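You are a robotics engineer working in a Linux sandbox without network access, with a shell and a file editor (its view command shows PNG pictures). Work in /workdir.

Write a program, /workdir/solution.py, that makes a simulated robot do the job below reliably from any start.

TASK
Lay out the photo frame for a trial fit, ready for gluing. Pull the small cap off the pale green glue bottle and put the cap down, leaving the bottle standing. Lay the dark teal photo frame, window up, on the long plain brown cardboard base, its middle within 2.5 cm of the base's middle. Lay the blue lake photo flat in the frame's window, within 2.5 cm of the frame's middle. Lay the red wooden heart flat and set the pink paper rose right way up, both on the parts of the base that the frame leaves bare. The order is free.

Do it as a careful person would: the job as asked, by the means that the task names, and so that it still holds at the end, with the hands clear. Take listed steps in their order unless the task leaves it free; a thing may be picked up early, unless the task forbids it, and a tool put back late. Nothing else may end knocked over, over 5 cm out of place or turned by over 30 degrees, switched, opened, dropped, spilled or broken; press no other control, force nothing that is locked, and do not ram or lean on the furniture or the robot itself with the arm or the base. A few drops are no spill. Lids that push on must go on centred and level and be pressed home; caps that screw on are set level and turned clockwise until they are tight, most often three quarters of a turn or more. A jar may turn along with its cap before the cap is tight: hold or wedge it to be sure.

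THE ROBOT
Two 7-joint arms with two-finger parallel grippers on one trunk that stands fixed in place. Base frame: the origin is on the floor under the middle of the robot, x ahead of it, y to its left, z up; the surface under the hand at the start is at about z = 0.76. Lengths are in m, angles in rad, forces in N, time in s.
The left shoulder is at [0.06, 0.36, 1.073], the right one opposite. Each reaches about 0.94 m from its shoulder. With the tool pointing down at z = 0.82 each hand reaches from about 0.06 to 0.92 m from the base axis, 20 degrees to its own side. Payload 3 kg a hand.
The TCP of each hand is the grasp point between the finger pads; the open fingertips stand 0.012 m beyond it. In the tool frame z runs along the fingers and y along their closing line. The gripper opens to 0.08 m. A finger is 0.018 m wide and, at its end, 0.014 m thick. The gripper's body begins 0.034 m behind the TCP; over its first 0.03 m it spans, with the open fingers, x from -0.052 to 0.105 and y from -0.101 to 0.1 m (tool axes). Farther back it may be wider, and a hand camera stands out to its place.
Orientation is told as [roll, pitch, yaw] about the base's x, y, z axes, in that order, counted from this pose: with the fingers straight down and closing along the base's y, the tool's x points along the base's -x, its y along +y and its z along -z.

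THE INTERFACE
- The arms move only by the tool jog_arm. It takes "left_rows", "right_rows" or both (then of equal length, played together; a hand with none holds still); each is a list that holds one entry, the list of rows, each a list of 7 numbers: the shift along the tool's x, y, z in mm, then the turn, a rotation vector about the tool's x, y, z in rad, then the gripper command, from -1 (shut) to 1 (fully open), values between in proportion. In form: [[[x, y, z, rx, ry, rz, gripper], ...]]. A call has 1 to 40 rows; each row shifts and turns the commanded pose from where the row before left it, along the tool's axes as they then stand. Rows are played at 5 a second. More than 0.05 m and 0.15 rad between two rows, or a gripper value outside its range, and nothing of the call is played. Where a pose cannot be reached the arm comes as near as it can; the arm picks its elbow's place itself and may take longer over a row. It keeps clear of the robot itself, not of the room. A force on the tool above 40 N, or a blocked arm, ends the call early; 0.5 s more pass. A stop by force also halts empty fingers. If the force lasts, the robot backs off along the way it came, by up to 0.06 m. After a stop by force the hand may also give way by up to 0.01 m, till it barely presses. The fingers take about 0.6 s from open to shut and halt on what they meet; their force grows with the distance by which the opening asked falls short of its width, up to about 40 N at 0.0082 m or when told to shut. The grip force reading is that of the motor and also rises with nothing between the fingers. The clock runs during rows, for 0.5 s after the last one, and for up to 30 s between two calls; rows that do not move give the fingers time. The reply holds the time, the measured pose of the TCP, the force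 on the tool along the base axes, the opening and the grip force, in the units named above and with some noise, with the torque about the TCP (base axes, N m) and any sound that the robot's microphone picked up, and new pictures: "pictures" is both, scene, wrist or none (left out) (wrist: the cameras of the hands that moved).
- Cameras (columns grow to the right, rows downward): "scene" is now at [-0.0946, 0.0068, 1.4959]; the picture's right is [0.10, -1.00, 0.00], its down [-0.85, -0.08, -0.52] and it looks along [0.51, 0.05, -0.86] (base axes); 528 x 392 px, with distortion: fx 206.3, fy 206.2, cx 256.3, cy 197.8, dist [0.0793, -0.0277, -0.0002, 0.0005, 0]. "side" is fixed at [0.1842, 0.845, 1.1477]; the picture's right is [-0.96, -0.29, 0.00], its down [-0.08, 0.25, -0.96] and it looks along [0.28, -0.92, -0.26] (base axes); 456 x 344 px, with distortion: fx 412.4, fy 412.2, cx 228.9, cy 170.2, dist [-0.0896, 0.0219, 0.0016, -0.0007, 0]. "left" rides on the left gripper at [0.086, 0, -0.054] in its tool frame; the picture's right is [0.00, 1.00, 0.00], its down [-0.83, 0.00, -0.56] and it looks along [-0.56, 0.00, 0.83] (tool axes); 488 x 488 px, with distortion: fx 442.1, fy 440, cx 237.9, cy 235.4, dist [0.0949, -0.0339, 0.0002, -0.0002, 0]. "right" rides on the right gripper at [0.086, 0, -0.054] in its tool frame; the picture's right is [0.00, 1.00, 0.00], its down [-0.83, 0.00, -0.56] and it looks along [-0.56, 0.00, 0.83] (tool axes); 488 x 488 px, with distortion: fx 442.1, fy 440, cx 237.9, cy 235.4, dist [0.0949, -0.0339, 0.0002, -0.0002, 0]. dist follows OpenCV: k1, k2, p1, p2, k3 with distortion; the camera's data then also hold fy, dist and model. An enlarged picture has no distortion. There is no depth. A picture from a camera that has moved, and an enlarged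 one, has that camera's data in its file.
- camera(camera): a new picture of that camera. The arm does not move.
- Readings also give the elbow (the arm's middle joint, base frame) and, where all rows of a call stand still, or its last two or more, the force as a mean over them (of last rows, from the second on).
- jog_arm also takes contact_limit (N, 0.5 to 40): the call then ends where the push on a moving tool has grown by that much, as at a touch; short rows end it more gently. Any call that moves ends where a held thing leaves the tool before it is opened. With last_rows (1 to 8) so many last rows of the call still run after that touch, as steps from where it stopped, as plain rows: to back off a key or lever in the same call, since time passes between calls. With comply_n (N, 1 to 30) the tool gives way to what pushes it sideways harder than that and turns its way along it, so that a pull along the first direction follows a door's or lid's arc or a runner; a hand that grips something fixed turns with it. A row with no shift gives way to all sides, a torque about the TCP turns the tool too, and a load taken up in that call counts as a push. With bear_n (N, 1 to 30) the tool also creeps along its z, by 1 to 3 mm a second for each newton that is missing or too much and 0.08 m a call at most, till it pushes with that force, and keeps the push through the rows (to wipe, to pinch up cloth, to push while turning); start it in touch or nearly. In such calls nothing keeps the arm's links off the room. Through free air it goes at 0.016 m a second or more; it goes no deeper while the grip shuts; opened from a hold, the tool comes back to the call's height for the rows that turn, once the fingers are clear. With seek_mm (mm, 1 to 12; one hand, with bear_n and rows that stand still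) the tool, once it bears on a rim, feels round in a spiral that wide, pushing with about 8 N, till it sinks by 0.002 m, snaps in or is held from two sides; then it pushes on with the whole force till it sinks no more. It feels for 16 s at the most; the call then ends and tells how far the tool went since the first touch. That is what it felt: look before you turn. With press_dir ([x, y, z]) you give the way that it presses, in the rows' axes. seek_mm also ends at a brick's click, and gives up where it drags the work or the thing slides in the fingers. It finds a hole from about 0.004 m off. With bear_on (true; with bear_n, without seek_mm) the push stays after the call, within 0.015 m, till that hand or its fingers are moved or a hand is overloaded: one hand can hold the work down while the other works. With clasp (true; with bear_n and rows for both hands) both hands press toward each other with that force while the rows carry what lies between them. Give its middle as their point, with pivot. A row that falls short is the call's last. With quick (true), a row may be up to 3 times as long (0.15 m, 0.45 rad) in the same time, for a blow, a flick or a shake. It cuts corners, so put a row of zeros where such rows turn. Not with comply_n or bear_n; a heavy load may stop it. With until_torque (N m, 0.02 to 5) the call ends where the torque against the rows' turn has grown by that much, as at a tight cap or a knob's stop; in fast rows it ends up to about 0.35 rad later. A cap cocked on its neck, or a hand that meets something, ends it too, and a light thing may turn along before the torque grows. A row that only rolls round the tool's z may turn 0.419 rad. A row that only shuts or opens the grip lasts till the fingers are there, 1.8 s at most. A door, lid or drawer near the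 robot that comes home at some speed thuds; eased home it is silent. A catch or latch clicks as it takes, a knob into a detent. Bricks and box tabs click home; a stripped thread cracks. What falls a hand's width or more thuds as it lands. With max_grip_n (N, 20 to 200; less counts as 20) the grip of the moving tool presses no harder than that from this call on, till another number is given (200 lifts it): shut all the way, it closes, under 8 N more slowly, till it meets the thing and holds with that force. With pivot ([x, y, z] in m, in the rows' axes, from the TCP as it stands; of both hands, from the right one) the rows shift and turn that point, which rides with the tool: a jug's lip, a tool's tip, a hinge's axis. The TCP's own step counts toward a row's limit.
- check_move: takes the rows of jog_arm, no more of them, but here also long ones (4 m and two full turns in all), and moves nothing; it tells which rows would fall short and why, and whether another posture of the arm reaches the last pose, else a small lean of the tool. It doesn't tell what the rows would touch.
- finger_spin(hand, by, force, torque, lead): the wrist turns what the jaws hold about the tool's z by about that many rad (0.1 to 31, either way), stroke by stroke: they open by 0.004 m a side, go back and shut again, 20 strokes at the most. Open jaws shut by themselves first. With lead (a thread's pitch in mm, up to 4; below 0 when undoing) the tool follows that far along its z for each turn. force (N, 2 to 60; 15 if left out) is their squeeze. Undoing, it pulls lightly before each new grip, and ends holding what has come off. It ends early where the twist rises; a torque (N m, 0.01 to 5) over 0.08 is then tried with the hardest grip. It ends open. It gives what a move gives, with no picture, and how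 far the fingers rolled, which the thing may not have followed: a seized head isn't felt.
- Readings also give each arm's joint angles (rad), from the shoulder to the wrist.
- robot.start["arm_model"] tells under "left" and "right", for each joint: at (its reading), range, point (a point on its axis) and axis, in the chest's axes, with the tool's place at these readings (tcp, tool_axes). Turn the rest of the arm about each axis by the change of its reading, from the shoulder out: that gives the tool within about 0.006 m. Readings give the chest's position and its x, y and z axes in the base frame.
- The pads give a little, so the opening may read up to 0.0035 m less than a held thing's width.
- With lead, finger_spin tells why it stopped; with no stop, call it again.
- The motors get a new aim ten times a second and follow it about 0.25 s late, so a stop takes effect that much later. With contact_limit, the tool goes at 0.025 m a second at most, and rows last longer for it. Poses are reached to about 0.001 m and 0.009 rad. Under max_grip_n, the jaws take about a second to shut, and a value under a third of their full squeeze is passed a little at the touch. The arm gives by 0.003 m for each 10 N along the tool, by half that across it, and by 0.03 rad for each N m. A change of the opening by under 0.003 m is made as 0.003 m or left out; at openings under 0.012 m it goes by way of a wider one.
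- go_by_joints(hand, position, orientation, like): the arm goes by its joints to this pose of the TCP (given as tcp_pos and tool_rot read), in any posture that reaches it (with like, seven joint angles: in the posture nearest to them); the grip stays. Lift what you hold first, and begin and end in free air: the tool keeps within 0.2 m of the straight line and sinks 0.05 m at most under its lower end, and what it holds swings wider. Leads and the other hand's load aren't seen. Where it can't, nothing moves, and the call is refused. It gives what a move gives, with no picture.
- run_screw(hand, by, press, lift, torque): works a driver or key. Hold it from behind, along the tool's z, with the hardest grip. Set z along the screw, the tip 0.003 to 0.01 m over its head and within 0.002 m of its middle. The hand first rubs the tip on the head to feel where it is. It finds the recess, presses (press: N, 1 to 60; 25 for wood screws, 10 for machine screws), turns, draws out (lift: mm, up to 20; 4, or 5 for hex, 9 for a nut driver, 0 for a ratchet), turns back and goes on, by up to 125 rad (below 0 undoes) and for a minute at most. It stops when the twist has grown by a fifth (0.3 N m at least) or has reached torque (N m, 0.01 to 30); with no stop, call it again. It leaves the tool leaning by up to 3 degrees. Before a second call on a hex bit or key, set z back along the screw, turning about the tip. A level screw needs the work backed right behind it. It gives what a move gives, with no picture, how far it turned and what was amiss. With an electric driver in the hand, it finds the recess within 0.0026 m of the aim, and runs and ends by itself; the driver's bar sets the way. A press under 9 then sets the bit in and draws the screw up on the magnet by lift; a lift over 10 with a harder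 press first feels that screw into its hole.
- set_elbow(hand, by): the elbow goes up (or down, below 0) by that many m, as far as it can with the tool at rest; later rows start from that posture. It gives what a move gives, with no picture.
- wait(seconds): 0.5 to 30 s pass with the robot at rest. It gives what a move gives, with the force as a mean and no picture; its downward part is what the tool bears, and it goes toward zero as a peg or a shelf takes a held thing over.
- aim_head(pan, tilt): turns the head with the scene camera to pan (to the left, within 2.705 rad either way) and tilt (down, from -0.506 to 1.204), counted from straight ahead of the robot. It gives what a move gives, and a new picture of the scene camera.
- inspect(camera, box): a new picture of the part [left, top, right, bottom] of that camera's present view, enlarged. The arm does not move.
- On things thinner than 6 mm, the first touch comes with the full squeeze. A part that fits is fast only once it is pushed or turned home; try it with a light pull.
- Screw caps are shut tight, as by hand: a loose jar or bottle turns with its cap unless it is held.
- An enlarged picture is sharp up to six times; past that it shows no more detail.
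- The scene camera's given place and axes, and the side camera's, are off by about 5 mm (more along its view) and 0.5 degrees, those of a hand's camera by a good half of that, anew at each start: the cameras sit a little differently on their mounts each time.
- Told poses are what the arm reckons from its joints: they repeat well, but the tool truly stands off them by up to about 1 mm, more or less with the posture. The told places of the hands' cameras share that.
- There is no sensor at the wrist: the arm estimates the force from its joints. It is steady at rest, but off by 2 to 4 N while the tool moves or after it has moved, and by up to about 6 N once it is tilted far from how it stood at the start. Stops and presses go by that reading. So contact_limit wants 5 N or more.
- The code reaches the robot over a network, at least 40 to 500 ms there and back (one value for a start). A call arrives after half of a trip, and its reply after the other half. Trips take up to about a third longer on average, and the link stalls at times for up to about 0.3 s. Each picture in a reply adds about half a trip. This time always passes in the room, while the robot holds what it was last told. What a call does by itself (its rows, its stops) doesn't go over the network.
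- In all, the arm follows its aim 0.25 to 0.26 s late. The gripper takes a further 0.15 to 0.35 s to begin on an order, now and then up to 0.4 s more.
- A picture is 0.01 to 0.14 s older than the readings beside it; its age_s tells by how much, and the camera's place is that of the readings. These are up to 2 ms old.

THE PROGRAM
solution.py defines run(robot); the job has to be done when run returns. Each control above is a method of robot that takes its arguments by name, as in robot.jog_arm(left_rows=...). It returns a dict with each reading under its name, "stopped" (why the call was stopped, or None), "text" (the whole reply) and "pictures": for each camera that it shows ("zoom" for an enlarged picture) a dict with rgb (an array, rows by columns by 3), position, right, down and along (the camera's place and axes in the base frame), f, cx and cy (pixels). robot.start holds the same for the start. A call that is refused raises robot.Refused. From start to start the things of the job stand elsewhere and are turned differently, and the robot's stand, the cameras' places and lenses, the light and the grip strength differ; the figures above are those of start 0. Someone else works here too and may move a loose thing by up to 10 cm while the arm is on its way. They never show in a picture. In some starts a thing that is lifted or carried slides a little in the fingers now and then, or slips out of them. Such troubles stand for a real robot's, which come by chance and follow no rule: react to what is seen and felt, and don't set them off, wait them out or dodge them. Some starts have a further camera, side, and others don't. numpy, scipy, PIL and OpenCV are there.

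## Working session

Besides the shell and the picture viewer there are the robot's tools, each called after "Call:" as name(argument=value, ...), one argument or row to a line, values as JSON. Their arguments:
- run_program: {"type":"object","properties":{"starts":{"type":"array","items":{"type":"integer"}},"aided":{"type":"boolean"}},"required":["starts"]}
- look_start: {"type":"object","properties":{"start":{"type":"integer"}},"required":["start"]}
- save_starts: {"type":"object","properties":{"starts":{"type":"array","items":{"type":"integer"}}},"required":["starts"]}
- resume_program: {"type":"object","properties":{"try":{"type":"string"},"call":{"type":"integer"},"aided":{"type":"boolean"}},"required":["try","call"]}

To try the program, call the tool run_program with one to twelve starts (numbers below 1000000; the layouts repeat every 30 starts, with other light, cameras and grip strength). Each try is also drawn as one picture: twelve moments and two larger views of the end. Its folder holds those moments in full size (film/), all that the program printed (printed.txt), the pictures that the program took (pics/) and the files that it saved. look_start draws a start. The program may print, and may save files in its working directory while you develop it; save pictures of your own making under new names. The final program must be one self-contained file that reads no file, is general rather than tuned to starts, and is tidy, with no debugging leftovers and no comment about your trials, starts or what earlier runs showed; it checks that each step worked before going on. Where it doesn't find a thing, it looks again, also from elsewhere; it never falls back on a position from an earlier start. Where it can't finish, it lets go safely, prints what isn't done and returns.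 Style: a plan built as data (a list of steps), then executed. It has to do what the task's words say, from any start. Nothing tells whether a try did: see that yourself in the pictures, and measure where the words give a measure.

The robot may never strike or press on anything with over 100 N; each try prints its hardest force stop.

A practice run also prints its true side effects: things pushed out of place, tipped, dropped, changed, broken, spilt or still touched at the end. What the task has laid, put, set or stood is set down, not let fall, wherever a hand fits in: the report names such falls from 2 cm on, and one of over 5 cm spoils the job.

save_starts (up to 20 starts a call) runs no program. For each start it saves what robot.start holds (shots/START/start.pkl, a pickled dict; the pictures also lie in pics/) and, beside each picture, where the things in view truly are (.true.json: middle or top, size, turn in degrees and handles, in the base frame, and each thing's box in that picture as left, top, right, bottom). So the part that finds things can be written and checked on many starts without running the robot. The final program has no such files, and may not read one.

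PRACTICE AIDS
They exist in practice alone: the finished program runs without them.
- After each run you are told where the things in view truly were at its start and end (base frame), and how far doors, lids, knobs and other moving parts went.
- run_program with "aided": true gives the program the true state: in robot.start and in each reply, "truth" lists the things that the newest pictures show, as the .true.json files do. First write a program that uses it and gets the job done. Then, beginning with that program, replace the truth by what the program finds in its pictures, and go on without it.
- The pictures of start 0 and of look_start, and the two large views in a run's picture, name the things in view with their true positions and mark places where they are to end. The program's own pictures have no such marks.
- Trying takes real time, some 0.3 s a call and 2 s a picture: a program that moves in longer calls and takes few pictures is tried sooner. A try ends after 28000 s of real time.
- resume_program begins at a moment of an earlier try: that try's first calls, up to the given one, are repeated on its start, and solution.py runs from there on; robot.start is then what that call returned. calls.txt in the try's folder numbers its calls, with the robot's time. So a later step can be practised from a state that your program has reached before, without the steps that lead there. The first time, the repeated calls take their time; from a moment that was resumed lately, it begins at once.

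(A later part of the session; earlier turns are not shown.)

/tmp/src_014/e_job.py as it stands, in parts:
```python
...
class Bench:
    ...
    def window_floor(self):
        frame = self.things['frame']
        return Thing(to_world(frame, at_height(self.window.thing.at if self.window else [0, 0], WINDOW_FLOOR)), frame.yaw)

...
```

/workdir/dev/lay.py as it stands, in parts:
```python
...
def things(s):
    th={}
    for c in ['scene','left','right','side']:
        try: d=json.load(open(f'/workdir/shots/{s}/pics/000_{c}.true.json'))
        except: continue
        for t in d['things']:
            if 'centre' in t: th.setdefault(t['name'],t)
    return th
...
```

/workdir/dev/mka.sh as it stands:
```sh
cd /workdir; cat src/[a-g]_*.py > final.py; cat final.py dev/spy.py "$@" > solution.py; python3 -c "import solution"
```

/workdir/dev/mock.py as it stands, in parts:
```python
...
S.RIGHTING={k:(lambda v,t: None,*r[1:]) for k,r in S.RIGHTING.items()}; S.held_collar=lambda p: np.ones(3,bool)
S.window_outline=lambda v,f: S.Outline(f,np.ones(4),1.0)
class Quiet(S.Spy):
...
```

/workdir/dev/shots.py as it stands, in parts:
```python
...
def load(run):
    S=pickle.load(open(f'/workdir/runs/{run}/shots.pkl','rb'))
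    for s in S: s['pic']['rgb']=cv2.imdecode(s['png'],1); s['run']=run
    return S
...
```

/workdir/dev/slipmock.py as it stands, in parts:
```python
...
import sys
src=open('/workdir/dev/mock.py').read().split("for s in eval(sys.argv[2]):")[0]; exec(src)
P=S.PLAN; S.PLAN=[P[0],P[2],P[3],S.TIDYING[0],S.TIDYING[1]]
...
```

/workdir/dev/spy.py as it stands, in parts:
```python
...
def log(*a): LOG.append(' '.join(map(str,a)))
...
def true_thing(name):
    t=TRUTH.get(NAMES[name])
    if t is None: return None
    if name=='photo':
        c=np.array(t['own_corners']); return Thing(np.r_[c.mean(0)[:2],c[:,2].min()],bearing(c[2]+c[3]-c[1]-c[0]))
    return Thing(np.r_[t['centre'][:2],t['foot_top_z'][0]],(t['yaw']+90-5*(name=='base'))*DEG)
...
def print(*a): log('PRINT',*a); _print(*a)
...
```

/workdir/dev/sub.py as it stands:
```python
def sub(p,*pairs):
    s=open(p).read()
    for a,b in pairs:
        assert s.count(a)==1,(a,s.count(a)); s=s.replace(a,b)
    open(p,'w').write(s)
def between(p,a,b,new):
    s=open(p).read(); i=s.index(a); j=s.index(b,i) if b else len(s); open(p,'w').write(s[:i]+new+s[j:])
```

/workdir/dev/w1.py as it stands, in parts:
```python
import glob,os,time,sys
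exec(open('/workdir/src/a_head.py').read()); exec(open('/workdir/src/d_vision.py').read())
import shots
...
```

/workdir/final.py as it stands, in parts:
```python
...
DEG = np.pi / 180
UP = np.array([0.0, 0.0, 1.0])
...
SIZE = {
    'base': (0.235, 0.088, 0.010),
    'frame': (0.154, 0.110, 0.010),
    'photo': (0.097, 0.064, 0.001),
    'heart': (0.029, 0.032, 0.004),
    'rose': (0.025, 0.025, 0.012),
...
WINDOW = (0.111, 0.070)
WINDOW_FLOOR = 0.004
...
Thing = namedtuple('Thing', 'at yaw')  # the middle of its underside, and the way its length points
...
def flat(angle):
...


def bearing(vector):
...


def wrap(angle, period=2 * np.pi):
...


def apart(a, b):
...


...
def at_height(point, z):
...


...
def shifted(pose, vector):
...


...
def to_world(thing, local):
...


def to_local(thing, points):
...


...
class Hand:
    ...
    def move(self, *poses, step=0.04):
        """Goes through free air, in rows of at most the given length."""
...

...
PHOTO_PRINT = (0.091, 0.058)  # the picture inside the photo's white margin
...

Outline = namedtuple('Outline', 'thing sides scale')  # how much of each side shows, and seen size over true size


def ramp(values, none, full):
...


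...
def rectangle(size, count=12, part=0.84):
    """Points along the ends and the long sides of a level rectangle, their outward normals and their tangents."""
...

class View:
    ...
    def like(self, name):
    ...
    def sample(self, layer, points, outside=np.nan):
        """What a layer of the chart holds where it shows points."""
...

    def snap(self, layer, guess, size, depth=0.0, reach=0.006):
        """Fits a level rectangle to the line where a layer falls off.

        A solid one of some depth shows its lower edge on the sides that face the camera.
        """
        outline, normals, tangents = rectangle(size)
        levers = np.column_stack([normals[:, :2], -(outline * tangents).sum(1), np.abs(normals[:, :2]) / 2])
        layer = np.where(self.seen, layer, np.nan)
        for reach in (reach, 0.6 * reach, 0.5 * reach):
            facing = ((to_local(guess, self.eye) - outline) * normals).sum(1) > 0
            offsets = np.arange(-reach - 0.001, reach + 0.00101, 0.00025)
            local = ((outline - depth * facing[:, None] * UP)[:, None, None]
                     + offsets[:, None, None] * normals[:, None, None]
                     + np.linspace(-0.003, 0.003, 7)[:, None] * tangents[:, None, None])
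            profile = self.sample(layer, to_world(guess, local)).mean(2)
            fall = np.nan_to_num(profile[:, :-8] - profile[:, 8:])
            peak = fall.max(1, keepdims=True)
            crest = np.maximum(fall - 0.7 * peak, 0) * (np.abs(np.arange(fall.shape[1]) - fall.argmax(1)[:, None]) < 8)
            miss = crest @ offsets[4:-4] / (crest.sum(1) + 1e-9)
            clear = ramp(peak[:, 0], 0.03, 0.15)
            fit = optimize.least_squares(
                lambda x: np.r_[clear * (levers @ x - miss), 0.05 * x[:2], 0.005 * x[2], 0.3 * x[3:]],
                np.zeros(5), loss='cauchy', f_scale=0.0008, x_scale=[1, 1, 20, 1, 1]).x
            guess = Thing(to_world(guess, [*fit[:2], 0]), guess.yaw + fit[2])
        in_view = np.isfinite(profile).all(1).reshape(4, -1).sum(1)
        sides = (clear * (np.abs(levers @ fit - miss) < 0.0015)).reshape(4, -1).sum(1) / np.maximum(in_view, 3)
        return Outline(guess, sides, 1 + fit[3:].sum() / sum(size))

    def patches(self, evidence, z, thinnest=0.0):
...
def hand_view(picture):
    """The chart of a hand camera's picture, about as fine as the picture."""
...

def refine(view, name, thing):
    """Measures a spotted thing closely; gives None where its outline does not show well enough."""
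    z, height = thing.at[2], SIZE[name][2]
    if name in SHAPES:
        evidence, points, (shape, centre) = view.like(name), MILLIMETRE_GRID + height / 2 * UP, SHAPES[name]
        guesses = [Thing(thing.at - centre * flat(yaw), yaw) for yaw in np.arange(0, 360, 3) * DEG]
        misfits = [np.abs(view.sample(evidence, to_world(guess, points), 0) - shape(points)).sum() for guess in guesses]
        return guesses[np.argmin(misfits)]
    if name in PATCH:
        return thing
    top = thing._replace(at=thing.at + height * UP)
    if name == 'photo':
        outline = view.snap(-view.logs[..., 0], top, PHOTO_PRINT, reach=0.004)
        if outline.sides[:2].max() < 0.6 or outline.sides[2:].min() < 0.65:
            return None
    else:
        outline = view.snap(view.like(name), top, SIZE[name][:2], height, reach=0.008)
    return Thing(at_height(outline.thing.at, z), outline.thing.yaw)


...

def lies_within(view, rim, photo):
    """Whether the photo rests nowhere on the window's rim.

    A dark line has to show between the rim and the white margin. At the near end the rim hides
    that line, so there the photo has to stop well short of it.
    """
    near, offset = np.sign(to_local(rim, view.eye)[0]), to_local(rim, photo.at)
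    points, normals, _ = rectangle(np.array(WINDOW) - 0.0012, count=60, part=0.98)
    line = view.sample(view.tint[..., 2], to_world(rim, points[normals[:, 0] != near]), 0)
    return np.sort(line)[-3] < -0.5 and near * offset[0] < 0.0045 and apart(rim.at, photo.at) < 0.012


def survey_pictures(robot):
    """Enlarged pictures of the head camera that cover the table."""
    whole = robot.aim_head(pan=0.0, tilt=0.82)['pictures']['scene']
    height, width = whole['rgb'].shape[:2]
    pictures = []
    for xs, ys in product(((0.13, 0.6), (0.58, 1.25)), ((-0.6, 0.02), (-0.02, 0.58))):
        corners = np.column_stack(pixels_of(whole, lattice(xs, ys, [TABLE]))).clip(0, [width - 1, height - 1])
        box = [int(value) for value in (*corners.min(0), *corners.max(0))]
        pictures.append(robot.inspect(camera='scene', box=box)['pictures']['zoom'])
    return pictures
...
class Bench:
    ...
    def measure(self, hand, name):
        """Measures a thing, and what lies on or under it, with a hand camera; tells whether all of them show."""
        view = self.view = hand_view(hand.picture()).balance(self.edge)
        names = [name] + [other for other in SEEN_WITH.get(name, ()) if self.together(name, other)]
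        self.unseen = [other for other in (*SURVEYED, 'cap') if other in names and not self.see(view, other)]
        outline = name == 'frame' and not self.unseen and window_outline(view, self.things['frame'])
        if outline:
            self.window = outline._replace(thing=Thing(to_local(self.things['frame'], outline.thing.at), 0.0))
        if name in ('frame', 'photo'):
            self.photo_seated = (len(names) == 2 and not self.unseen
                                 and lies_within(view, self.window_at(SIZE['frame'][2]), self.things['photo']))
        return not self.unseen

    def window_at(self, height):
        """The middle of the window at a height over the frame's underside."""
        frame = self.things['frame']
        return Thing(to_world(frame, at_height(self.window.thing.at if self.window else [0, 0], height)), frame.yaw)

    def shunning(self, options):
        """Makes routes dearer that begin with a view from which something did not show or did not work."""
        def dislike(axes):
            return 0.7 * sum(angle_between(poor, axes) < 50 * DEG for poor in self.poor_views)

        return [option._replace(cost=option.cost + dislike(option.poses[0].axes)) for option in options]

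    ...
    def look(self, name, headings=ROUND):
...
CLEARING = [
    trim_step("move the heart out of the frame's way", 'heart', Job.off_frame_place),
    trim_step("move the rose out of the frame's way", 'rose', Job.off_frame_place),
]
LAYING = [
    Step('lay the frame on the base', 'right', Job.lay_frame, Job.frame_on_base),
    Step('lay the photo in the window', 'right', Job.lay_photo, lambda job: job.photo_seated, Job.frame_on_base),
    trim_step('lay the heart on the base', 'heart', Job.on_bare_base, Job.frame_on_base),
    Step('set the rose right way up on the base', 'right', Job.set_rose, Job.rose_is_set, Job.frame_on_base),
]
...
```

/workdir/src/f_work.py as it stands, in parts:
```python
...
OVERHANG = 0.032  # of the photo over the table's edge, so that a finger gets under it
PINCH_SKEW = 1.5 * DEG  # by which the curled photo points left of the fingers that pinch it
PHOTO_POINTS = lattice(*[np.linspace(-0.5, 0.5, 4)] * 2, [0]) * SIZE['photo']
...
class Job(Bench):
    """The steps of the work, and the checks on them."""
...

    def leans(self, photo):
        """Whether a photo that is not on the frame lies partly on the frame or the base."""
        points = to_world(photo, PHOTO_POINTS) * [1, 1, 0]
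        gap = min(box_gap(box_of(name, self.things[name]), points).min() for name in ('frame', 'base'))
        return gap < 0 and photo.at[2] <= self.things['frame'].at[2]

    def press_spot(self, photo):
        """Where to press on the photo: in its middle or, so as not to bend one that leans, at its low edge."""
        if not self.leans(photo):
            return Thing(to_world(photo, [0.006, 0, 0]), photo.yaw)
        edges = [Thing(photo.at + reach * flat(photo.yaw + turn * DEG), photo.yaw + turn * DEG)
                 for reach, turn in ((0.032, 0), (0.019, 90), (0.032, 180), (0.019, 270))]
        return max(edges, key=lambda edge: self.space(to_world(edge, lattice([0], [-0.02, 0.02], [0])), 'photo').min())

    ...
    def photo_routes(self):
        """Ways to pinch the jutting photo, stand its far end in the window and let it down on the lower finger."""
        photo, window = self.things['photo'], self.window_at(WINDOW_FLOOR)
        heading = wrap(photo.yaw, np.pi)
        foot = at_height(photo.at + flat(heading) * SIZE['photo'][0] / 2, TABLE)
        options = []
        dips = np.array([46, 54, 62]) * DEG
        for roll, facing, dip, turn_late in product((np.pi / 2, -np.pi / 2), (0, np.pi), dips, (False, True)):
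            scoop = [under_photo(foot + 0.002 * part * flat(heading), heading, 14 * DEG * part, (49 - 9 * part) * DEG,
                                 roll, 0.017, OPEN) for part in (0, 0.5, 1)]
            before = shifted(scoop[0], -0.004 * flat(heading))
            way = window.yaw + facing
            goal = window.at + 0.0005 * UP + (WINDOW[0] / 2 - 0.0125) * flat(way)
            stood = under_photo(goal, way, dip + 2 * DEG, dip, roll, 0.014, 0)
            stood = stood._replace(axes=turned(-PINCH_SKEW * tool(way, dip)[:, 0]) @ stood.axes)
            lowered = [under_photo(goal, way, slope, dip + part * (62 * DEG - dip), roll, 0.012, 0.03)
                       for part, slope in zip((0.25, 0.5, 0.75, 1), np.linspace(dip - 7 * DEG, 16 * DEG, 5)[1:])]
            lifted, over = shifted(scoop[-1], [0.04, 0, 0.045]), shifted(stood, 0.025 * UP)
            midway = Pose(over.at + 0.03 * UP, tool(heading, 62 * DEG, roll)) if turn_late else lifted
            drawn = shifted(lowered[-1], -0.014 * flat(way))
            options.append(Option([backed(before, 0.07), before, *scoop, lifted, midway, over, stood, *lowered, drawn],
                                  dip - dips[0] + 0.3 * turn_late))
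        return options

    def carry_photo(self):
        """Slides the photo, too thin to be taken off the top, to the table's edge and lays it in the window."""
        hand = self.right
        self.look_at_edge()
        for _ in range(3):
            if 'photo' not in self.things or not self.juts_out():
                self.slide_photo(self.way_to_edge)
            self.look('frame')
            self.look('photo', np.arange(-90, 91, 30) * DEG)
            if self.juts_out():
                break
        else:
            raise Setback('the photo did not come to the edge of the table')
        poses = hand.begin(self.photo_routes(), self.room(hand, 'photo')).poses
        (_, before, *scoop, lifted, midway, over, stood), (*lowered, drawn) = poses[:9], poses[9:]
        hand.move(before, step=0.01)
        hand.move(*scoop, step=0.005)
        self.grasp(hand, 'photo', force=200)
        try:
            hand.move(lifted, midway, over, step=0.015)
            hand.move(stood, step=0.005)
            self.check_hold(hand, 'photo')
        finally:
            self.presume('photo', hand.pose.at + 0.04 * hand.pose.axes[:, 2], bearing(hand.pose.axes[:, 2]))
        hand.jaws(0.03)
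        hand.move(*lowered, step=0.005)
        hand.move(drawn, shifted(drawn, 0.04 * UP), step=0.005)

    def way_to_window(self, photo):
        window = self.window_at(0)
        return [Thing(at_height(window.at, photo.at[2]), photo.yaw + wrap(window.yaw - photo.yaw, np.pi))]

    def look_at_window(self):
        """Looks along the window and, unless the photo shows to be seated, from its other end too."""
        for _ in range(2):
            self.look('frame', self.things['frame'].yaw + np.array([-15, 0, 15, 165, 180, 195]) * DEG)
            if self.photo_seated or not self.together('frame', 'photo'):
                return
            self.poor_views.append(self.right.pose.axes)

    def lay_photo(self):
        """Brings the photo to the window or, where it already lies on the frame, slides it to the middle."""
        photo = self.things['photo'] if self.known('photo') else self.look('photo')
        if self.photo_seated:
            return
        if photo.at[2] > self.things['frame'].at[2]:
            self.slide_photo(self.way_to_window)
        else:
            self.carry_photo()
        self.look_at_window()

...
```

```bash
cd /workdir; cat > /tmp/pr.py <<'EOF'
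import re,glob,sys,numpy as np
for p in sorted(glob.glob(f'/workdir/runs/{sys.argv[1]}_*/log.txt')):
    out=p.split('/')[-2]
    for l in open(p):
        if l.startswith(('PROBE over','PROBE stood','PROBE drawn')):
            a=re.search(r'hd=(\S+) camleft=(\S+).*side near/far=(\S+)/(\S+)',l); n=re.search(r'leftup=(\S+) inwin near=\[(.*?)\] far=\[(.*?)\] tcp=\[(.*?)\] dyaw=(\S+)',l)
            if 'over' in l: out+=f" hd {a[1]} cam {a[2]} inhand {a[3]}/{a[4]} tcp {n[4].split()[1]} dyaw {n[5]}"
            out+=f" | {l[6:8]} {n[2].split()[1]} {','.join(n[3].split())}"
        if l.startswith(' window') and '| dr' in out: out+=' '+l.split()[-1]
    print(out)
EOF
python3 /tmp/pr.py 035; grep -A9 "PROBE drawn" runs/035_start37/log.txt | cut -c1-200;  grep -E "trued|see .* (frame|photo)|window" runs/035_start37/log.txt | cut -c1-130; cat /tmp/v.py
```

```text
035_start16 hd -8.3 cam 1.00 inhand -1.1/0.0 tcp 0.7 dyaw -2.3 | ov -0.4 41.8,-1.7,16. | st 0.1 45.8,-1.3,-6. | dr -0.7 53.3,-0.5,-6. True
035_start33 hd -7.2 cam -1.00 inhand -0.4/1.2 tcp -2.6 dyaw -2.2 | ov -2.9 40.1,-3.8,18.5 | st -1.8 41.5,-2.7,-5.5 | dr -2.6 53.,-1.6,-6. True
035_start35 hd -74.5 cam 1.00 inhand 0.2/2.8 tcp 1.3 dyaw -1.5 | ov 1.5 40.1,2.5,17.5 | st 1.4 42.,1.9,-6. | dr 1. 52.4,1.9,-6. True
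035_start37 hd -83.0 cam 1.00 inhand -0.8/0.3 tcp -1.1 dyaw -3.0 | ov -1.8 39.7,-4.,19. | st -1.1 47.6,-2.4,-1. | dr 0.3 54.7,-2.6,-2.5 True
035_start39 hd -6.9 cam 1.00 inhand -0.6/1.1 tcp -0.1 dyaw -1.9 | ov -0.7 41.9,-1.1,17.5 | st 0.3 44.3,-0.3,-6. | dr 1. 52.3,0.4,-6. True
035_start51 hd -109.4 cam 1.00 inhand 1.9/5.7 tcp -0.7 dyaw -2.4 | ov 1.3 43.4,2.5,15. | st 1.7 47.5,2.7,-6. | dr 1.6 55.8,3.1,-6. False True
035_start55 hd -7.9 cam 1.00 inhand 0.7/1.6 tcp -1.8 dyaw -2.9 | ov -1.1 41.,-2.9,19.5 | st -0.5 44.4,-1.6,-5.5 | dr -1.9 52.9,-0.9,-6. True
035_start60 hd -95.7 cam 1.00 inhand 0.4/1.8 tcp 1.7 dyaw -1.7 | ov 2.1 42.9,1.6,15.5 | st 2.1 44.4,1.2,-5.5 | dr 0. 53.3,2.8,-6. True
035_start72 hd -7.7 cam 1.00 inhand 1.1/3.4 tcp -1.8 dyaw -2.7 | ov -0.7 42.8,-0.8,11.5 | st 1.3 53.7,0.2,-6. | dr 3.4 53.2,0.2,-3.5 False False False True
035_start73 hd -115.9 cam 1.00 inhand 0.9/3.1 tcp -0.1 dyaw -1.9 | ov 0.9 43.5,0.9,19. | st 1.8 44.4,1.3,-5.5 | dr 0.9 56.1,2.1,-6. True
PROBE drawn hd=-80.6 camleft=1.00 camup=0.000 side near/far=-0.3/-2.1 depth near/far=67.2/111.9 leftup=-5.0/-7.0 inwin near=[-42.3   0.3  -3.5] far=[54.7 -2.6 -2.5] tcp=[-51.6   0.7  67.7] dyaw=-0.6
  59 t=111.1 jog r n=10 p=[0.7134, -0.2593, 0.9367] F=[0.2, -1.8, 1.2] op=0.08 
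 see 60 frame 0.61 [ 0.6877 -0.2037  0.77  ] -80.5 err [-1.3  2.3  0. ] -0.5 
 see 60 photo 0.76 [ 0.6855 -0.2062  0.774 ] -82.5 err [-2.   4.3  0. ] -0.8  corners [14, 19, 21, 14] top 21
 window [-2.  -1.1] [1. 1. 1. 1.] 1.002 seated True
PRINT Not done: pull the cap off and put it down; lay the heart on the base; set the rose right way up on the base; take the right hand clear; see that the cap stands.
 see 10 frame 0.92 [ 0.5045 -0.0386  0.76  ] 0.1 err [-4.5  2.4  0. ] 0.1 
 window [-0.9 -0.8] [1. 1. 1. 1.] 0.976 seated False
 see 14 frame 0.90 [ 0.5095 -0.0401  0.76  ] -0.3 err [0.5 0.9 0. ] -0.3 
 window [-0.9 -1.4] [1.  1.  1.  0.8] 0.982 seated False
 trued [ 2.4  2.7 -4.8] [-9.8  4.6  0. ]
 see 18 frame 0.94 [ 0.5068 -0.0394  0.76  ] 0.5 err [-2.2  1.6  0. ] 0.5 
 window [-0.9 -0.5] [0.9 1.  1.  1. ] 1.004 seated False
 see 27 frame 0.92 [ 0.6876 -0.2048  0.77  ] -80.5 err [-1.4  1.2  0. ] -0.5 
STEP lay the photo in the window 27
 see 32 photo 0.77 [ 0.7985 -0.059   0.76  ] 6.8 err [-1.5  1.3  0. ] -0.0  corners [0, 0, 0, 0] top 2
 window [-0.9 -0.5] [0.9 1.  1.  1. ] 1.004 seated False
 see 40 frame 0.92 [ 0.6887 -0.2047  0.77  ] -80.7 err [-0.3  1.3  0. ] -0.7 
 window [-2.  -1.1] [1. 1. 1. 1.] 1.002 seated False
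 see 42 photo 0.61 [4.385e-01 2.000e-04 7.600e-01] 0.4 err [-1.   0.7  1. ] -0.2  corners [-1, -1, 0, 0] top 2
 window [-2.  -1.1] [1. 1. 1. 1.] 1.002 seated False
 see 60 frame 0.61 [ 0.6877 -0.2037  0.77  ] -80.5 err [-1.3  2.3  0. ] -0.5 
 see 60 photo 0.76 [ 0.6855 -0.2062  0.774 ] -82.5 err [-2.   4.3  0. ] -0.8  corners [14, 19, 21, 14] top 21
 window [-2.  -1.1] [1. 1. 1. 1.] 1.002 seated True
import sys; sys.path.insert(0,'/workdir/dev'); import shots,cv2
from mont import mont
run,*sel=sys.argv[1].split(':'); ims=[]
for s in shots.load(run):
    if str(s['call']) in sel:
        im=cv2.resize(s['pic']['rgb'][70:380,85:395],None,fx=1.6,fy=1.6,interpolation=cv2.INTER_CUBIC); cv2.putText(im,str(s['call']),(5,24),0,0.8,(255,255,0),2); ims.append(im)
mont(ims,3,'/tmp/m.png',1.0)
```

```bash
cd /workdir; cat dev/shots.py; python3 /tmp/v.py 035_start37:40:60
```

```text
import sys,pickle,cv2,numpy as np
sys.path.insert(0,'/workdir')
from mont import mont
def load(run):
    S=pickle.load(open(f'/workdir/runs/{run}/shots.pkl','rb'))
    for s in S: s['pic']['rgb']=cv2.imdecode(s['png'],1); s['run']=run
    return S
def lab(s):
    im=s['pic']['rgb'].copy(); cv2.putText(im,f"{s['run'][:3]}/{s['run'][9:]} {s['call']} {s['tag']}",(5,24),0,0.8,(255,255,0),2); return im
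if __name__=='__main__':
    ims=[]
    for a in sys.argv[3:]:
        run,*sel=a.split(':'); 
        for s in load(run):
            if not sel or s['tag'] in sel or str(s['call']) in sel or s['cam'] in sel: ims.append(lab(s))
    mont(ims,int(sys.argv[1]),'/tmp/m.png',float(sys.argv[2]))
```

View /tmp/m.png

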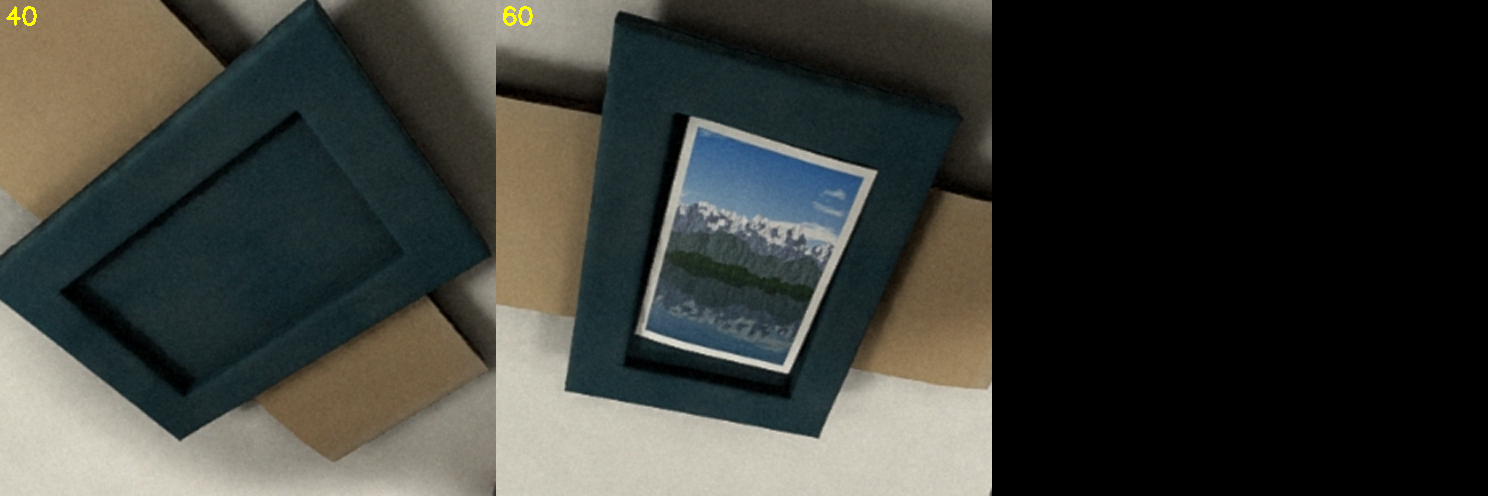

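```bash
cd /workdir; sh dev/mka.sh; cat > dev/seat1.py <<'EOF'
import sys,re,glob,os,pickle; sys.path.insert(0,'/workdir'); sys.path.insert(0,'/workdir/dev')
import shots, final as S, numpy as np
D=[]
for p in sorted(glob.glob('/workdir/runs/0[1-9]*_*/log.txt')):
    run=p.split('/')[-2]; L=open(p).read().splitlines(); want={}
    if not os.path.exists(p.replace('log.txt','shots.pkl')): continue
    for i,l in enumerate(L):
        m=re.match(r' see (\d+) photo \S+ \[(.*?)\] (\S+)(.*)',l)
        if m and float(m[2].split()[2])>0.772 and L[i+1].startswith(' window'):
            f=re.match(r' see (\d+) frame \S+ \[(.*?)\] (\S+)',L[i-1])
            if not f: continue
            c=re.search(r'corners (\[.*\]) top (\d+)',m[4]); w=np.array(re.search(r'\[(.*?)\]',L[i+1])[1].split(),float)/1000
            want[int(m[1])]=dict(run=run,call=int(m[1]),photo=(np.array(m[2].split(),float),float(m[3])*S.DEG),frame=(np.array(f[2].split(),float),float(f[3])*S.DEG),corners=c and eval(c[1]),top=c and int(c[2]),win=w,seated=L[i+1].endswith('True'))
    if want:
        for s in pickle.load(open(p.replace('log.txt','shots.pkl'),'rb')):
            if s['call'] in want and s['cam']=='right': D.append({**want[s['call']],'png':s['png'],'pic':{**s['pic'],'position':s['pic']['position']+s.get('error',0)},'edge':s.get('edge',0.2)})
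pickle.dump(D,open('/tmp/seat.pkl','wb')); print(len(D),sum(d['corners'] is not None for d in D),sum(d['corners'] is not None and max(d['corners'])>16 for d in D))
EOF
python3 dev/seat1.py
cat > dev/seat2.py <<'EOF'
import sys,pickle; sys.path.insert(0,'/workdir')
import final as S, numpy as np, cv2
from final import *
def quad(self,layer,guess,size,reach=0.004):
    outline, normals, tangents = rectangle(size)
    t=(outline*tangents).sum(1); ax=np.abs(normals[:,0]); ay=np.abs(normals[:,1])
    levers=np.column_stack([normals[:,:2],-t,np.abs(normals[:,:2])/2,-t*ax])
    layer=np.where(self.seen,layer,np.nan)
    for reach in (reach,reach):
        offsets=np.arange(-reach-0.001,reach+0.00101,0.00025)
        local=(outline[:,None,None]+offsets[:,None,None]*normals[:,None,None]+np.linspace(-0.003,0.003,7)[:,None]*tangents[:,None,None])
        profile=self.sample(layer,to_world(guess,local)).mean(2)
        fall=np.nan_to_num(profile[:,:-8]-profile[:,8:]); peak=fall.max(1,keepdims=True)
        crest=np.maximum(fall-0.7*peak,0)*(np.abs(np.arange(fall.shape[1])-fall.argmax(1)[:,None])<8)
        miss=crest@offsets[4:-4]/(crest.sum(1)+1e-9); clear=ramp(peak[:,0],0.03,0.15)
        fit=optimize.least_squares(lambda x:np.r_[clear*(levers@x-miss),0.05*x[:2],0.005*x[2],0.1*x[3:5],0.005*x[5]],np.zeros(6),loss='cauchy',f_scale=0.0008,x_scale=[1,1,20,1,1,20]).x
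        guess=Thing(to_world(guess,[*fit[:2],0]),guess.yaw+fit[2])
    sides=(clear*(np.abs(levers@fit-miss)<0.0008)).reshape(4,-1).mean(1)
    return guess,fit,sides
R=[]
for d in pickle.load(open('/tmp/seat.pkl','rb')):
    pic={**d['pic'],'rgb':cv2.imdecode(d['png'],1)}; v=hand_view(pic); ph=Thing(*d['photo']); fr=Thing(*d['frame'])
    win=Thing(to_world(fr,[*d['win'],0]),fr.yaw); ph=Thing(at_height(ph.at,fr.at[2]+0.005),ph.yaw)
    if apart(ph.at,win.at)>0.013: continue
    g,fit,sides=quad(v,-v.logs[...,0],ph,PHOTO_PRINT); e=to_local(g,v.eye); off=to_local(win,g.at)
    R.append(dict(run=d['run'],call=d['call'],corners=d['corners'],top=d['top'],seated=d['seated'],fit=fit,sides=sides,eye=e,off=off*np.sign(to_local(win,v.eye)[0]),dyaw=wrap(g.yaw-win.yaw,np.pi)/DEG))
pickle.dump(R,open('/tmp/seat2.pkl','wb'))
EOF
python3 dev/seat2.py; cat > /tmp/s3.py <<'EOF'
import pickle,numpy as np
R=pickle.load(open('/tmp/seat2.pkl','rb')); np.set_printoptions(precision=1,suppress=True,linewidth=170)
def line(r): return f"{r['run']} {r['call']} {r['corners']} {r['top']} {r['seated']} len {1000*r['fit'][3]:.1f} wid {1000*r['fit'][4]:.1f} shear {np.degrees(r['fit'][5]):.1f} sides {r['sides']} eye {r['eye'][:2]/r['eye'][2]} off {1000*r['off'][:2]} {r['dyaw']:.1f}"
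good=[r for r in R if r['corners'] and max(r['corners'])<=15]; A=np.array([[1000*r['fit'][3],1000*r['fit'][4],np.degrees(r['fit'][5])] for r in good])
print(len(good),A.mean(0),A.std(0),A.min(0),A.max(0))
for r in R:
    if r['corners'] and max(r['corners'])>15: print('RIM',line(r))
for r in good:
    if abs(np.degrees(r['fit'][5]))>1.2 or abs(1000*r['fit'][3]-A[:,0].mean())>1.5: print('odd',line(r))
for r in R:
    if not r['corners'] and r['run'][:3]>='026' and '72' not in r['run'] and (not r['seated'] or abs(np.degrees(r['fit'][5]))>1.2): print('unk',line(r))
EOF
python3 /tmp/s3.py
```

```text
303 155 49
106 [-1.2 -0.8  0.4] [0.3 0.2 0.3] [-1.9 -1.4 -0.2] [-0.4 -0.2  0.9]
RIM 022_start13 117 [21, 14, 14, 21] 21 False len -0.4 wid -1.9 shear -4.0 sides [0.9 1.  0.9 1. ] eye [-0.7  0.2] off [-10.3  -3.1] -0.4
RIM 022_start13 119 [21, 14, 14, 21] 21 False len 0.2 wid -0.4 shear -3.8 sides [0.9 1.  0.9 1. ] eye [-0.7  0. ] off [-10.2  -4.1] -0.4
RIM 022_start16 112 [21, 14, 14, 21] 22 False len 0.3 wid -1.2 shear 4.5 sides [0.9 0.8 0.8 1. ] eye [0.7 0.2] off [1.5 3.5] 0.7
RIM 022_start16 114 [21, 14, 14, 21] 22 False len 1.0 wid 0.3 shear 4.3 sides [1.  0.6 1.  1. ] eye [0.7 0. ] off [1.  4.5] 0.5
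RIM 025_start34 123 [21, 14, 14, 21] 22 False len -0.1 wid 0.7 shear 4.0 sides [1.  0.8 1.  1. ] eye [ 0.7 -0.2] off [3.2 6.9] 0.9
RIM 025_start34 125 [21, 14, 14, 21] 22 False len 0.9 wid -0.3 shear 3.5 sides [1.  0.8 1.  0.8] eye [0.7 0. ] off [3.8 5.6] 0.7
RIM 025_start36 138 [21, 14, 14, 21] 21 False len 0.5 wid 1.0 shear 3.8 sides [1.  0.8 1.  1. ] eye [ 0.6 -0.2] off [2.  3.9] -0.2
RIM 025_start36 140 [21, 14, 14, 21] 21 False len 1.3 wid 0.3 shear 3.8 sides [1.  0.8 1.  1. ] eye [0.7 0. ] off [1.8 2.9] -0.3
RIM 034_start60 75 [21, 14, 14, 21] 21 False len 0.1 wid -1.3 shear 4.0 sides [1.  0.8 1.  1. ] eye [0.7 0.2] off [2.7 2.6] -0.2
RIM 034_start60 77 [21, 14, 14, 21] 21 False len 0.7 wid 0.0 shear 4.0 sides [1.  0.8 1.  1. ] eye [0.7 0. ] off [2.3 3.7] -0.2
RIM 035_start37 60 [14, 19, 21, 14] 21 True len -0.7 wid 0.9 shear -2.5 sides [1.  1.  0.9 1. ] eye [0.6 0.2] off [ 4.1 -1.5] -1.4
RIM 035_start72 62 [21, 15, 14, 19] 21 False len -0.8 wid 0.6 shear -2.4 sides [1.  1.  0.9 1. ] eye [-0.7 -0.2] off [-9.4 -2.6] -2.1
RIM 035_start72 64 [21, 15, 14, 19] 21 False len 0.6 wid 0.5 shear 3.4 sides [1.  0.8 1.  1. ] eye [ 0.7 -0.2] off [2.8 3. ] -2.0
RIM 035_start72 66 [21, 15, 14, 19] 21 False len 1.3 wid 0.1 shear 3.4 sides [1.  0.8 1.  1. ] eye [ 0.7 -0. ] off [2.7 2.2] -1.9
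unk 026_start60 104 None None False len 0.1 wid -1.3 shear 4.0 sides [1.  0.8 1.  1. ] eye [0.7 0.2] off [3.  3.1] -0.8
unk 026_start60 106 None None False len 0.6 wid -0.0 shear 4.1 sides [0.9 0.8 1.  1. ] eye [0.7 0. ] off [2.4 4.2] -0.9
unk 026_start60 114 None None False len -1.5 wid -0.9 shear 0.6 sides [1.  1.  1.  0.9] eye [-0.7 -0. ] off [4.5 1.9] -0.1
unk 026_start65 112 None None False len -1.2 wid -1.2 shear 0.7 sides [1.  1.  0.8 1. ] eye [0.6 0.2] off [4.6 1. ] 0.1
unk 026_start65 114 None None False len -0.9 wid -1.0 shear 0.6 sides [1.  1.  0.8 1. ] eye [ 0.7 -0. ] off [4.8 1.3] 0.1
unk 026_start67 127 None None False len -1.3 wid -1.1 shear 0.8 sides [1.  1.  0.9 1. ] eye [0.6 0.2] off [4.6 0.6] 0.6
unk 026_start67 129 None None False len -1.2 wid -0.9 shear 0.6 sides [1.  1.  0.9 1. ] eye [ 0.7 -0. ] off [4.6 1.1] 0.5
unk 026_start68 200 None None False len -0.9 wid -0.7 shear 0.6 sides [1. 1. 1. 1.] eye [0.6 0.2] off [5.3 0.9] 0.3
unk 026_start68 202 None None False len -0.7 wid -0.6 shear 0.7 sides [1. 1. 1. 1.] eye [0.7 0. ] off [5.9 1.2] -0.0
unk 033_start70 128 None None False len 0.2 wid -1.2 shear 4.4 sides [0.9 0.8 0.8 1. ] eye [0.7 0.2] off [1.9 3.8] 0.2
unk 033_start70 130 None None False len 0.8 wid 0.1 shear 4.5 sides [0.9 0.7 1.  1. ] eye [ 0.7 -0. ] off [2.6 4.8] -0.1
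unk 033_start73 95 None None False len 0.4 wid -1.3 shear 3.9 sides [1.  0.8 1.  1. ] eye [0.6 0.2] off [3.4 3.4] -0.8
unk 033_start73 97 None None False len 1.0 wid -0.1 shear 4.0 sides [1.  0.8 1.  1. ] eye [0.7 0. ] off [3.  4.4] -0.9
unk 033_start81 120 None None False len -1.4 wid -0.7 shear 0.6 sides [1. 1. 1. 1.] eye [0.6 0.2] off [5.7 0.4] -0.5
unk 033_start81 122 None None False len -1.0 wid -0.5 shear 0.4 sides [1. 1. 1. 1.] eye [ 0.7 -0. ] off [6.7 0.8] -0.7
```

```bash
cd /workdir; cat > /tmp/ed.py <<'EOF'
import sys; sys.path.insert(0,'/workdir/dev')
from sub import *
W='/workdir/src/f_work.py'; V='/workdir/src/d_vision.py'; E='/workdir/src/e_job.py'
sub(V,
("""Outline = namedtuple('Outline', 'thing sides scale')  # how much of each side shows, and seen size over true size
""","""# How much of each side of a rectangle shows, its seen size over its true size, and how far it is out of shape.
Outline = namedtuple('Outline', 'thing sides scale strain')
"""),
("""    def snap(self, layer, guess, size, depth=0.0, reach=0.006):
        \"\"\"Fits a level rectangle to the line where a layer falls off.
""","""    def snap(self, layer, guess, size, depth=0.0, reach=0.006, shear=False):
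        \"\"\"Fits a level rectangle, with shear if need be, to the line where a layer falls off.
"""),
("""        levers = np.column_stack([normals[:, :2], -(outline * tangents).sum(1), np.abs(normals[:, :2]) / 2])
""","""        turning, growing = -(outline * tangents).sum(1), np.abs(normals[:, :2]) / 2
        levers = np.column_stack([normals[:, :2], turning, growing, shear * turning * normals[:, 0] ** 2])
"""),
("""                lambda x: np.r_[clear * (levers @ x - miss), 0.05 * x[:2], 0.005 * x[2], 0.3 * x[3:]],
                np.zeros(5), loss='cauchy', f_scale=0.0008, x_scale=[1, 1, 20, 1, 1]).x
""","""                lambda x: np.r_[clear * (levers @ x - miss), x * [0.05, 0.05, 0.005, 0.3, 0.3, 0.005]],
                np.zeros(6), loss='cauchy', f_scale=0.0008, x_scale=[1, 1, 20, 1, 1, 20]).x
"""),
("""        return Outline(guess, sides, 1 + fit[3:].sum() / sum(size))
""","""        strain = np.hypot(fit[3] / size[0] - fit[4] / size[1], fit[5])
        return Outline(guess, sides, 1 + fit[3:5].sum() / sum(size), strain)
"""),
("""    top = thing._replace(at=thing.at + height * UP)
    if name == 'photo':
        outline = view.snap(-view.logs[..., 0], top, PHOTO_PRINT, reach=0.004)
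""","""    if name == 'photo':
        outline = print_outline(view, thing)
"""),
("""        outline = view.snap(view.like(name), top, SIZE[name][:2], height, reach=0.008)
""","""        top = thing._replace(at=thing.at + height * UP)
        outline = view.snap(view.like(name), top, SIZE[name][:2], height, reach=0.008)
"""),
("""def refine(view, name, thing):""","""def print_outline(view, photo, shear=False):
    top = photo._replace(at=photo.at + SIZE['photo'][2] * UP)
    return view.snap(-view.logs[..., 0], top, PHOTO_PRINT, reach=0.004, shear=shear)


def refine(view, name, thing):"""))
between(V,'def lies_within(','def survey_pictures(','''def lies_within(view, window, photo):
    """Whether the photo lies flat in the window. Seen at a slant, one that rests on the rim is out of shape."""
    outline = print_outline(view, photo, shear=True)
    slant = max(0.45, apart(view.eye, photo.at) / (view.eye[2] - photo.at[2]))
    return outline.strain / slant < 2.3 * DEG and outline.scale < 1.005 and apart(window.at, photo.at) < 0.011


''')
sub(E,("""                                 and lies_within(view, self.window_at(SIZE['frame'][2]), self.things['photo']))
""","""                                 and lies_within(view, self.window_floor(), self.things['photo']))
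"""))
between(E,'    def window_at(self, height):','    def shunning(','''    def window_floor(self):
        frame, middle = self.things['frame'], self.window.thing.at if self.window else [0, 0]
        return Thing(to_world(frame, at_height(middle, WINDOW_FLOOR)), frame.yaw)

''')
between(W,'    def look_at_window(self):','    def lay_photo(self):','''    def look_at_window(self):
        self.look('frame', self.things['frame'].yaw + np.array([-15, 0, 15, 165, 180, 195]) * DEG)

''')
sub(W,("self.window_at(WINDOW_FLOOR)","self.window_floor()"),("self.window_at(0)","self.window_floor()"),
("""            hand.move(stood, step=0.005)
""","""            hand.move(stood, step=0.005)
            aside = WINDOW_PLAY * stood.axes[:, 0]  # a corner that stands on the rim drops in
            hand.move(shifted(stood, aside), shifted(stood, -aside), stood, step=0.001)
"""),
("""PINCH_SKEW = 1.5""","""WINDOW_PLAY = (WINDOW[1] - SIZE['photo'][1]) / 2
PINCH_SKEW = 1.3"""))
sub('/workdir/dev/mock.py',("S.Outline(f,np.ones(4),1.0)","S.Outline(f,np.ones(4),1.0,0)"))
EOF
python3 /tmp/ed.py; sh dev/mka.sh; awk 'length>120' final.py; cat > dev/seat3.py <<'EOF'
import sys,pickle; sys.path.insert(0,'/workdir')
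import numpy as np, cv2
from final import *
G=[];np.set_printoptions(precision=2,suppress=True,linewidth=170)
for d in pickle.load(open('/tmp/seat.pkl','rb')):
    pic={**d['pic'],'rgb':cv2.imdecode(d['png'],1)}; v=hand_view(pic); ph=Thing(*d['photo']); fr=Thing(*d['frame'])
    win=Thing(to_world(fr,[*d['win'],0.004]),fr.yaw)
    o=print_outline(v,ph,True); sl=apart(v.eye,ph.at)/(v.eye[2]-ph.at[2]); ok=lies_within(v,win,ph); row=[o.strain/sl/DEG,o.scale,sl]
    truth=d['corners'] and max(d['corners'])<=15
    if d['corners'] and truth: G.append(row)
    if (d['corners'] and truth!=ok) or (d['corners'] and not truth and apart(win.at,ph.at)<0.013) or (not d['corners'] and d['run'][:3]>='026' and (not ok and apart(win.at,ph.at)<0.013)): print(d['run'],d['call'],d['corners'],'old',d['seated'],'new',ok,np.array(row),o.sides)
G=np.array(G); print(len(G),G.mean(0),G.min(0),G.max(0))
EOF
python3 dev/seat3.py
```

```text
022_start13 117 [21, 14, 14, 21] old False new False [5.79 0.99 0.71] [1.   1.   1.   0.99]
022_start13 119 [21, 14, 14, 21] old False new False [5.41 1.   0.67] [1. 1. 1. 1.]
022_start16 112 [21, 14, 14, 21] old False new False [6.13 0.99 0.68] [1.   1.   0.88 1.  ]
022_start16 114 [21, 14, 14, 21] old False new False [5.54 1.01 0.7 ] [1. 1. 1. 1.]
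025_start34 123 [21, 14, 14, 21] old False new False [5.5  1.   0.68] [1. 1. 1. 1.]
025_start34 125 [21, 14, 14, 21] old False new False [4.83 1.   0.69] [1.   0.9  1.   0.83]
025_start36 138 [21, 14, 14, 21] old False new False [5.54 1.01 0.67] [1. 1. 1. 1.]
025_start36 140 [21, 14, 14, 21] old False new False [5.11 1.01 0.68] [1. 1. 1. 1.]
026_start60 104 None old False new False [5.98 0.99 0.67] [1. 1. 1. 1.]
026_start60 106 None old False new False [5.66 1.   0.68] [1. 1. 1. 1.]
033_start70 128 None old False new False [6.08 0.99 0.69] [1.   1.   0.78 1.  ]
033_start70 130 None old False new False [5.69 1.   0.7 ] [1. 1. 1. 1.]
033_start72 140 None old False new False [4.48 1.01 0.72] [1. 1. 1. 1.]
033_start72 142 None old False new False [4.52 1.01 0.67] [1. 1. 1. 1.]
033_start72 156 None old False new False [4.3  1.02 0.64] [1.   0.6  1.   0.67]
033_start72 158 None old False new False [3.53 1.02 0.66] [1.   0.8  1.   0.73]
033_start72 485 None old False new False [2.42 0.99 0.65] [0.8  0.92 0.67 1.  ]
033_start72 673 None old False new False [7.41 1.01 0.66] [1.   0.65 1.   0.82]
033_start72 853 None old False new False [3.68 1.01 0.57] [0.92 0.75 0.92 0.67]
033_start72 886 None old False new False [3.69 1.   0.79] [0.75 0.67 1.   0.69]
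033_start72 921 None old False new False [5.72 1.03 0.71] [1.   0.7  1.   0.75]
033_start72 966 None old False new False [6.16 1.   0.78] [0.85 0.33 1.   0.8 ]
033_start72 971 None old False new False [2.31 1.01 0.68] [1.   0.75 0.92 0.67]
033_start72 989 None old False new False [4.31 0.99 0.66] [1.   0.35 1.   0.9 ]
033_start72 1024 None old False new False [4.06 0.99 0.65] [1.   0.5  1.   0.75]
033_start72 1026 None old False new False [2.79 1.03 0.67] [0.92 0.92 0.92 0.58]
033_start72 1032 None old False new False [2.33 1.01 0.65] [0.92 0.75 1.   0.67]
033_start73 95 None old False new False [5.93 0.99 0.67] [1. 1. 1. 1.]
033_start73 97 None old False new False [5.43 1.   0.68] [1. 1. 1. 1.]
034_start60 75 [21, 14, 14, 21] old False new False [6.   0.99 0.67] [1. 1. 1. 1.]
034_start60 77 [21, 14, 14, 21] old False new False [5.51 1.   0.68] [1. 1. 1. 1.]
035_start37 60 [14, 19, 21, 14] old True new False [4.17 1.   0.67] [1. 1. 1. 1.]
035_start72 62 [21, 15, 14, 19] old False new False [3.62 1.   0.72] [1.   1.   1.   0.99]
035_start72 64 [21, 15, 14, 19] old False new False [4.76 1.01 0.68] [1. 1. 1. 1.]
035_start72 66 [21, 15, 14, 19] old False new False [4.67 1.01 0.67] [1. 1. 1. 1.]
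106 [0.61 0.99 0.68] [0.06 0.98 0.65] [1.35 0.99 0.72]
```

```bash
cd /workdir; cat > /tmp/ed.py <<'EOF'
import sys; sys.path.insert(0,'/workdir/dev')
from sub import *
W='/workdir/src/f_work.py'
sub(W,
('''        """Where to press on the photo: in its middle or, so as not to bend one that leans, at its low edge."""
''','''        """Where to press on the photo: in its middle or, so as not to bend one that leans, at its low edge."""
        if self.on_frame(photo):
            low = np.clip(to_local(photo, self.window_floor().at)[:2] / WINDOW_PLAY, -1, 1)
            return Thing(to_world(photo, [0.016 * low[0], 0.019 * low[1], 0]), photo.yaw + np.pi / 2)
'''),
('''    def leans(self, photo):''','''    def on_frame(self, photo):
        return photo.at[2] > self.things['frame'].at[2]

    def leans(self, photo):'''),
("gap < 0 and photo.at[2] <= self.things['frame'].at[2]","gap < 0 and not self.on_frame(photo)"),
("        if photo.at[2] > self.things['frame'].at[2]:\n            self.slide","        if self.on_frame(photo):\n            self.slide"),
("WINDOW_PLAY = (WINDOW[1] - SIZE['photo'][1]) / 2","WINDOW_PLAY = np.subtract(WINDOW, SIZE['photo'][:2]) / 2"),
("aside = WINDOW_PLAY * stood","aside = WINDOW_PLAY[1] * stood"))
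EOF
python3 /tmp/ed.py; cat > dev/exp_photo2.py <<'EOF'


# ======== experiment: the photo is laid off its place on purpose
ERR={0:(0,4.5),3:(0,-4.5),5:(0,-5),13:(0,5),6:(0,9),7:(0,-9),9:(14,0),12:(13,8),16:(13,-8),21:(-16,7),25:(5,22),27:(25,-35),
     2:(0,45),8:(45,10),10:(-30,-20),11:(13,8),15:(13,-8),17:(0,9),20:(20,15),22:(-16,-7),23:(5,-30),24:(14,7),28:(30,25),29:(0,-15)}
_routes=Job.photo_routes
def photo_routes(self):
    out=_routes(self)
    if getattr(self,'erred',False): return out
    self.erred=True
    import sys; sys.path.insert(0,'/workdir/dev'); import lay
    k=min(range(30),key=lambda s:apart(lay.things(s)['glue bottle']['centre'],true_thing('bottle').at)); e=ERR[k]; log('INJECT',k,e)
    res=[]
    for o in out:
        w=bearing(o.poses[8].axes[:,2]); d=(e[0]*flat(w)+e[1]*flat(w+np.pi/2))/1000+(0.004*UP if max(map(abs,e))>12 else 0)
        res.append(o._replace(poses=o.poses[:7]+[shifted(p,d) for p in o.poses[7:]]))
    return res
Job.photo_routes=photo_routes
PLAN=PLAN[:2]+CLEARING+LAYING[:2]
TRIES=4
EOF
cat dev/lay.py; sh dev/mka.sh dev/exp_photo2.py; awk 'length>120' final.py
```

```text
import json,pickle,numpy as np
def things(s):
    th={}
    for c in ['scene','left','right','side']:
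        try: d=json.load(open(f'/workdir/shots/{s}/pics/000_{c}.true.json'))
        except: continue
        for t in d['things']:
            if 'centre' in t: th.setdefault(t['name'],t)
    return th
def start(s): return pickle.load(open(f'/workdir/shots/{s}/start.pkl','rb'))
if __name__=='__main__':
    for s in range(30):
        th=things(s); 
        try: th={**things(s+30),**th}
        except: pass
        o=f'{s:2d}'
        for n in ['glue bottle','photo frame','cardboard base','lake photo','wooden heart','rolled paper rose']:
            t=th.get(n)
            if not t: o+=' | -'; continue
            o+=' | %.3f %6.3f'%tuple(t['centre'][:2])
            if n in('cardboard base',): o+=' %4d'%((t['yaw']+90+90)%180-90)
        print(o)
    th=things(0)
    for n in ['glue bottle','photo frame','cardboard base','lake photo','wooden heart','rolled paper rose','glue bottle cap']: print(th[n])
    print(start(0)['arm_model']['left'])
```

```bash
cd /workdir; python3 - <<'EOF'
import sys; sys.path.insert(0,'dev'); import lay
from sub import *
B=[[round(v,3) for v in lay.things(s)['glue bottle']['centre'][:2]] for s in range(30)]
sub('dev/exp_photo2.py',("    import sys; sys.path.insert(0,'/workdir/dev'); import lay\n",""),("apart(lay.things(s)['glue bottle']['centre'],true_thing('bottle').at)","apart(BOT[s],self.things['bottle'].at)"),("_routes=Job",f"BOT={B}\n_routes=Job"))
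EOF
sh dev/mka.sh dev/exp_photo2.py; cat > /tmp/pr2.py <<'EOF'
import re,glob,sys,numpy as np
for p in sorted(glob.glob(f'/workdir/runs/{sys.argv[1]}_*/log.txt')):
    L=open(p).read().splitlines(); out=p.split('/')[-2]; on=False; fr=None
    for i,l in enumerate(L):
        if l.startswith('INJECT'): on=True; out+=' '+l
        if not on: continue
        m=re.match(r' see \d+ frame \S+ \[(.*?)\] (\S+)',l)
        if m: fr=(np.array(m[1].split(),float),float(m[2]))
        m=re.match(r' see (\d+) photo \S+ (?:NONE|\[(.*?)\] (\S+)).*corners (.*)',l)
        if m and m[2] and fr:
            a=np.radians(fr[1]); d=1000*(np.array(m[2].split(),float)-fr[0])[:2]@np.array([[np.cos(a),-np.sin(a)],[np.sin(a),np.cos(a)]])
            out+=f"\n   {m[1]} off {d.round(0)} {(float(m[3])-fr[1]+90)%180-90:.0f} fr {(1000*fr[0][:2]).round(0)} {m[4]} {L[i+1].split()[-1]}"
        elif m: out+=f"\n   {m[1]} none {m[4]}"
        if l.startswith('PRINT Trying'): out+=' '+l[6:]
    print(out)
EOF
```

```text
(no output)
```

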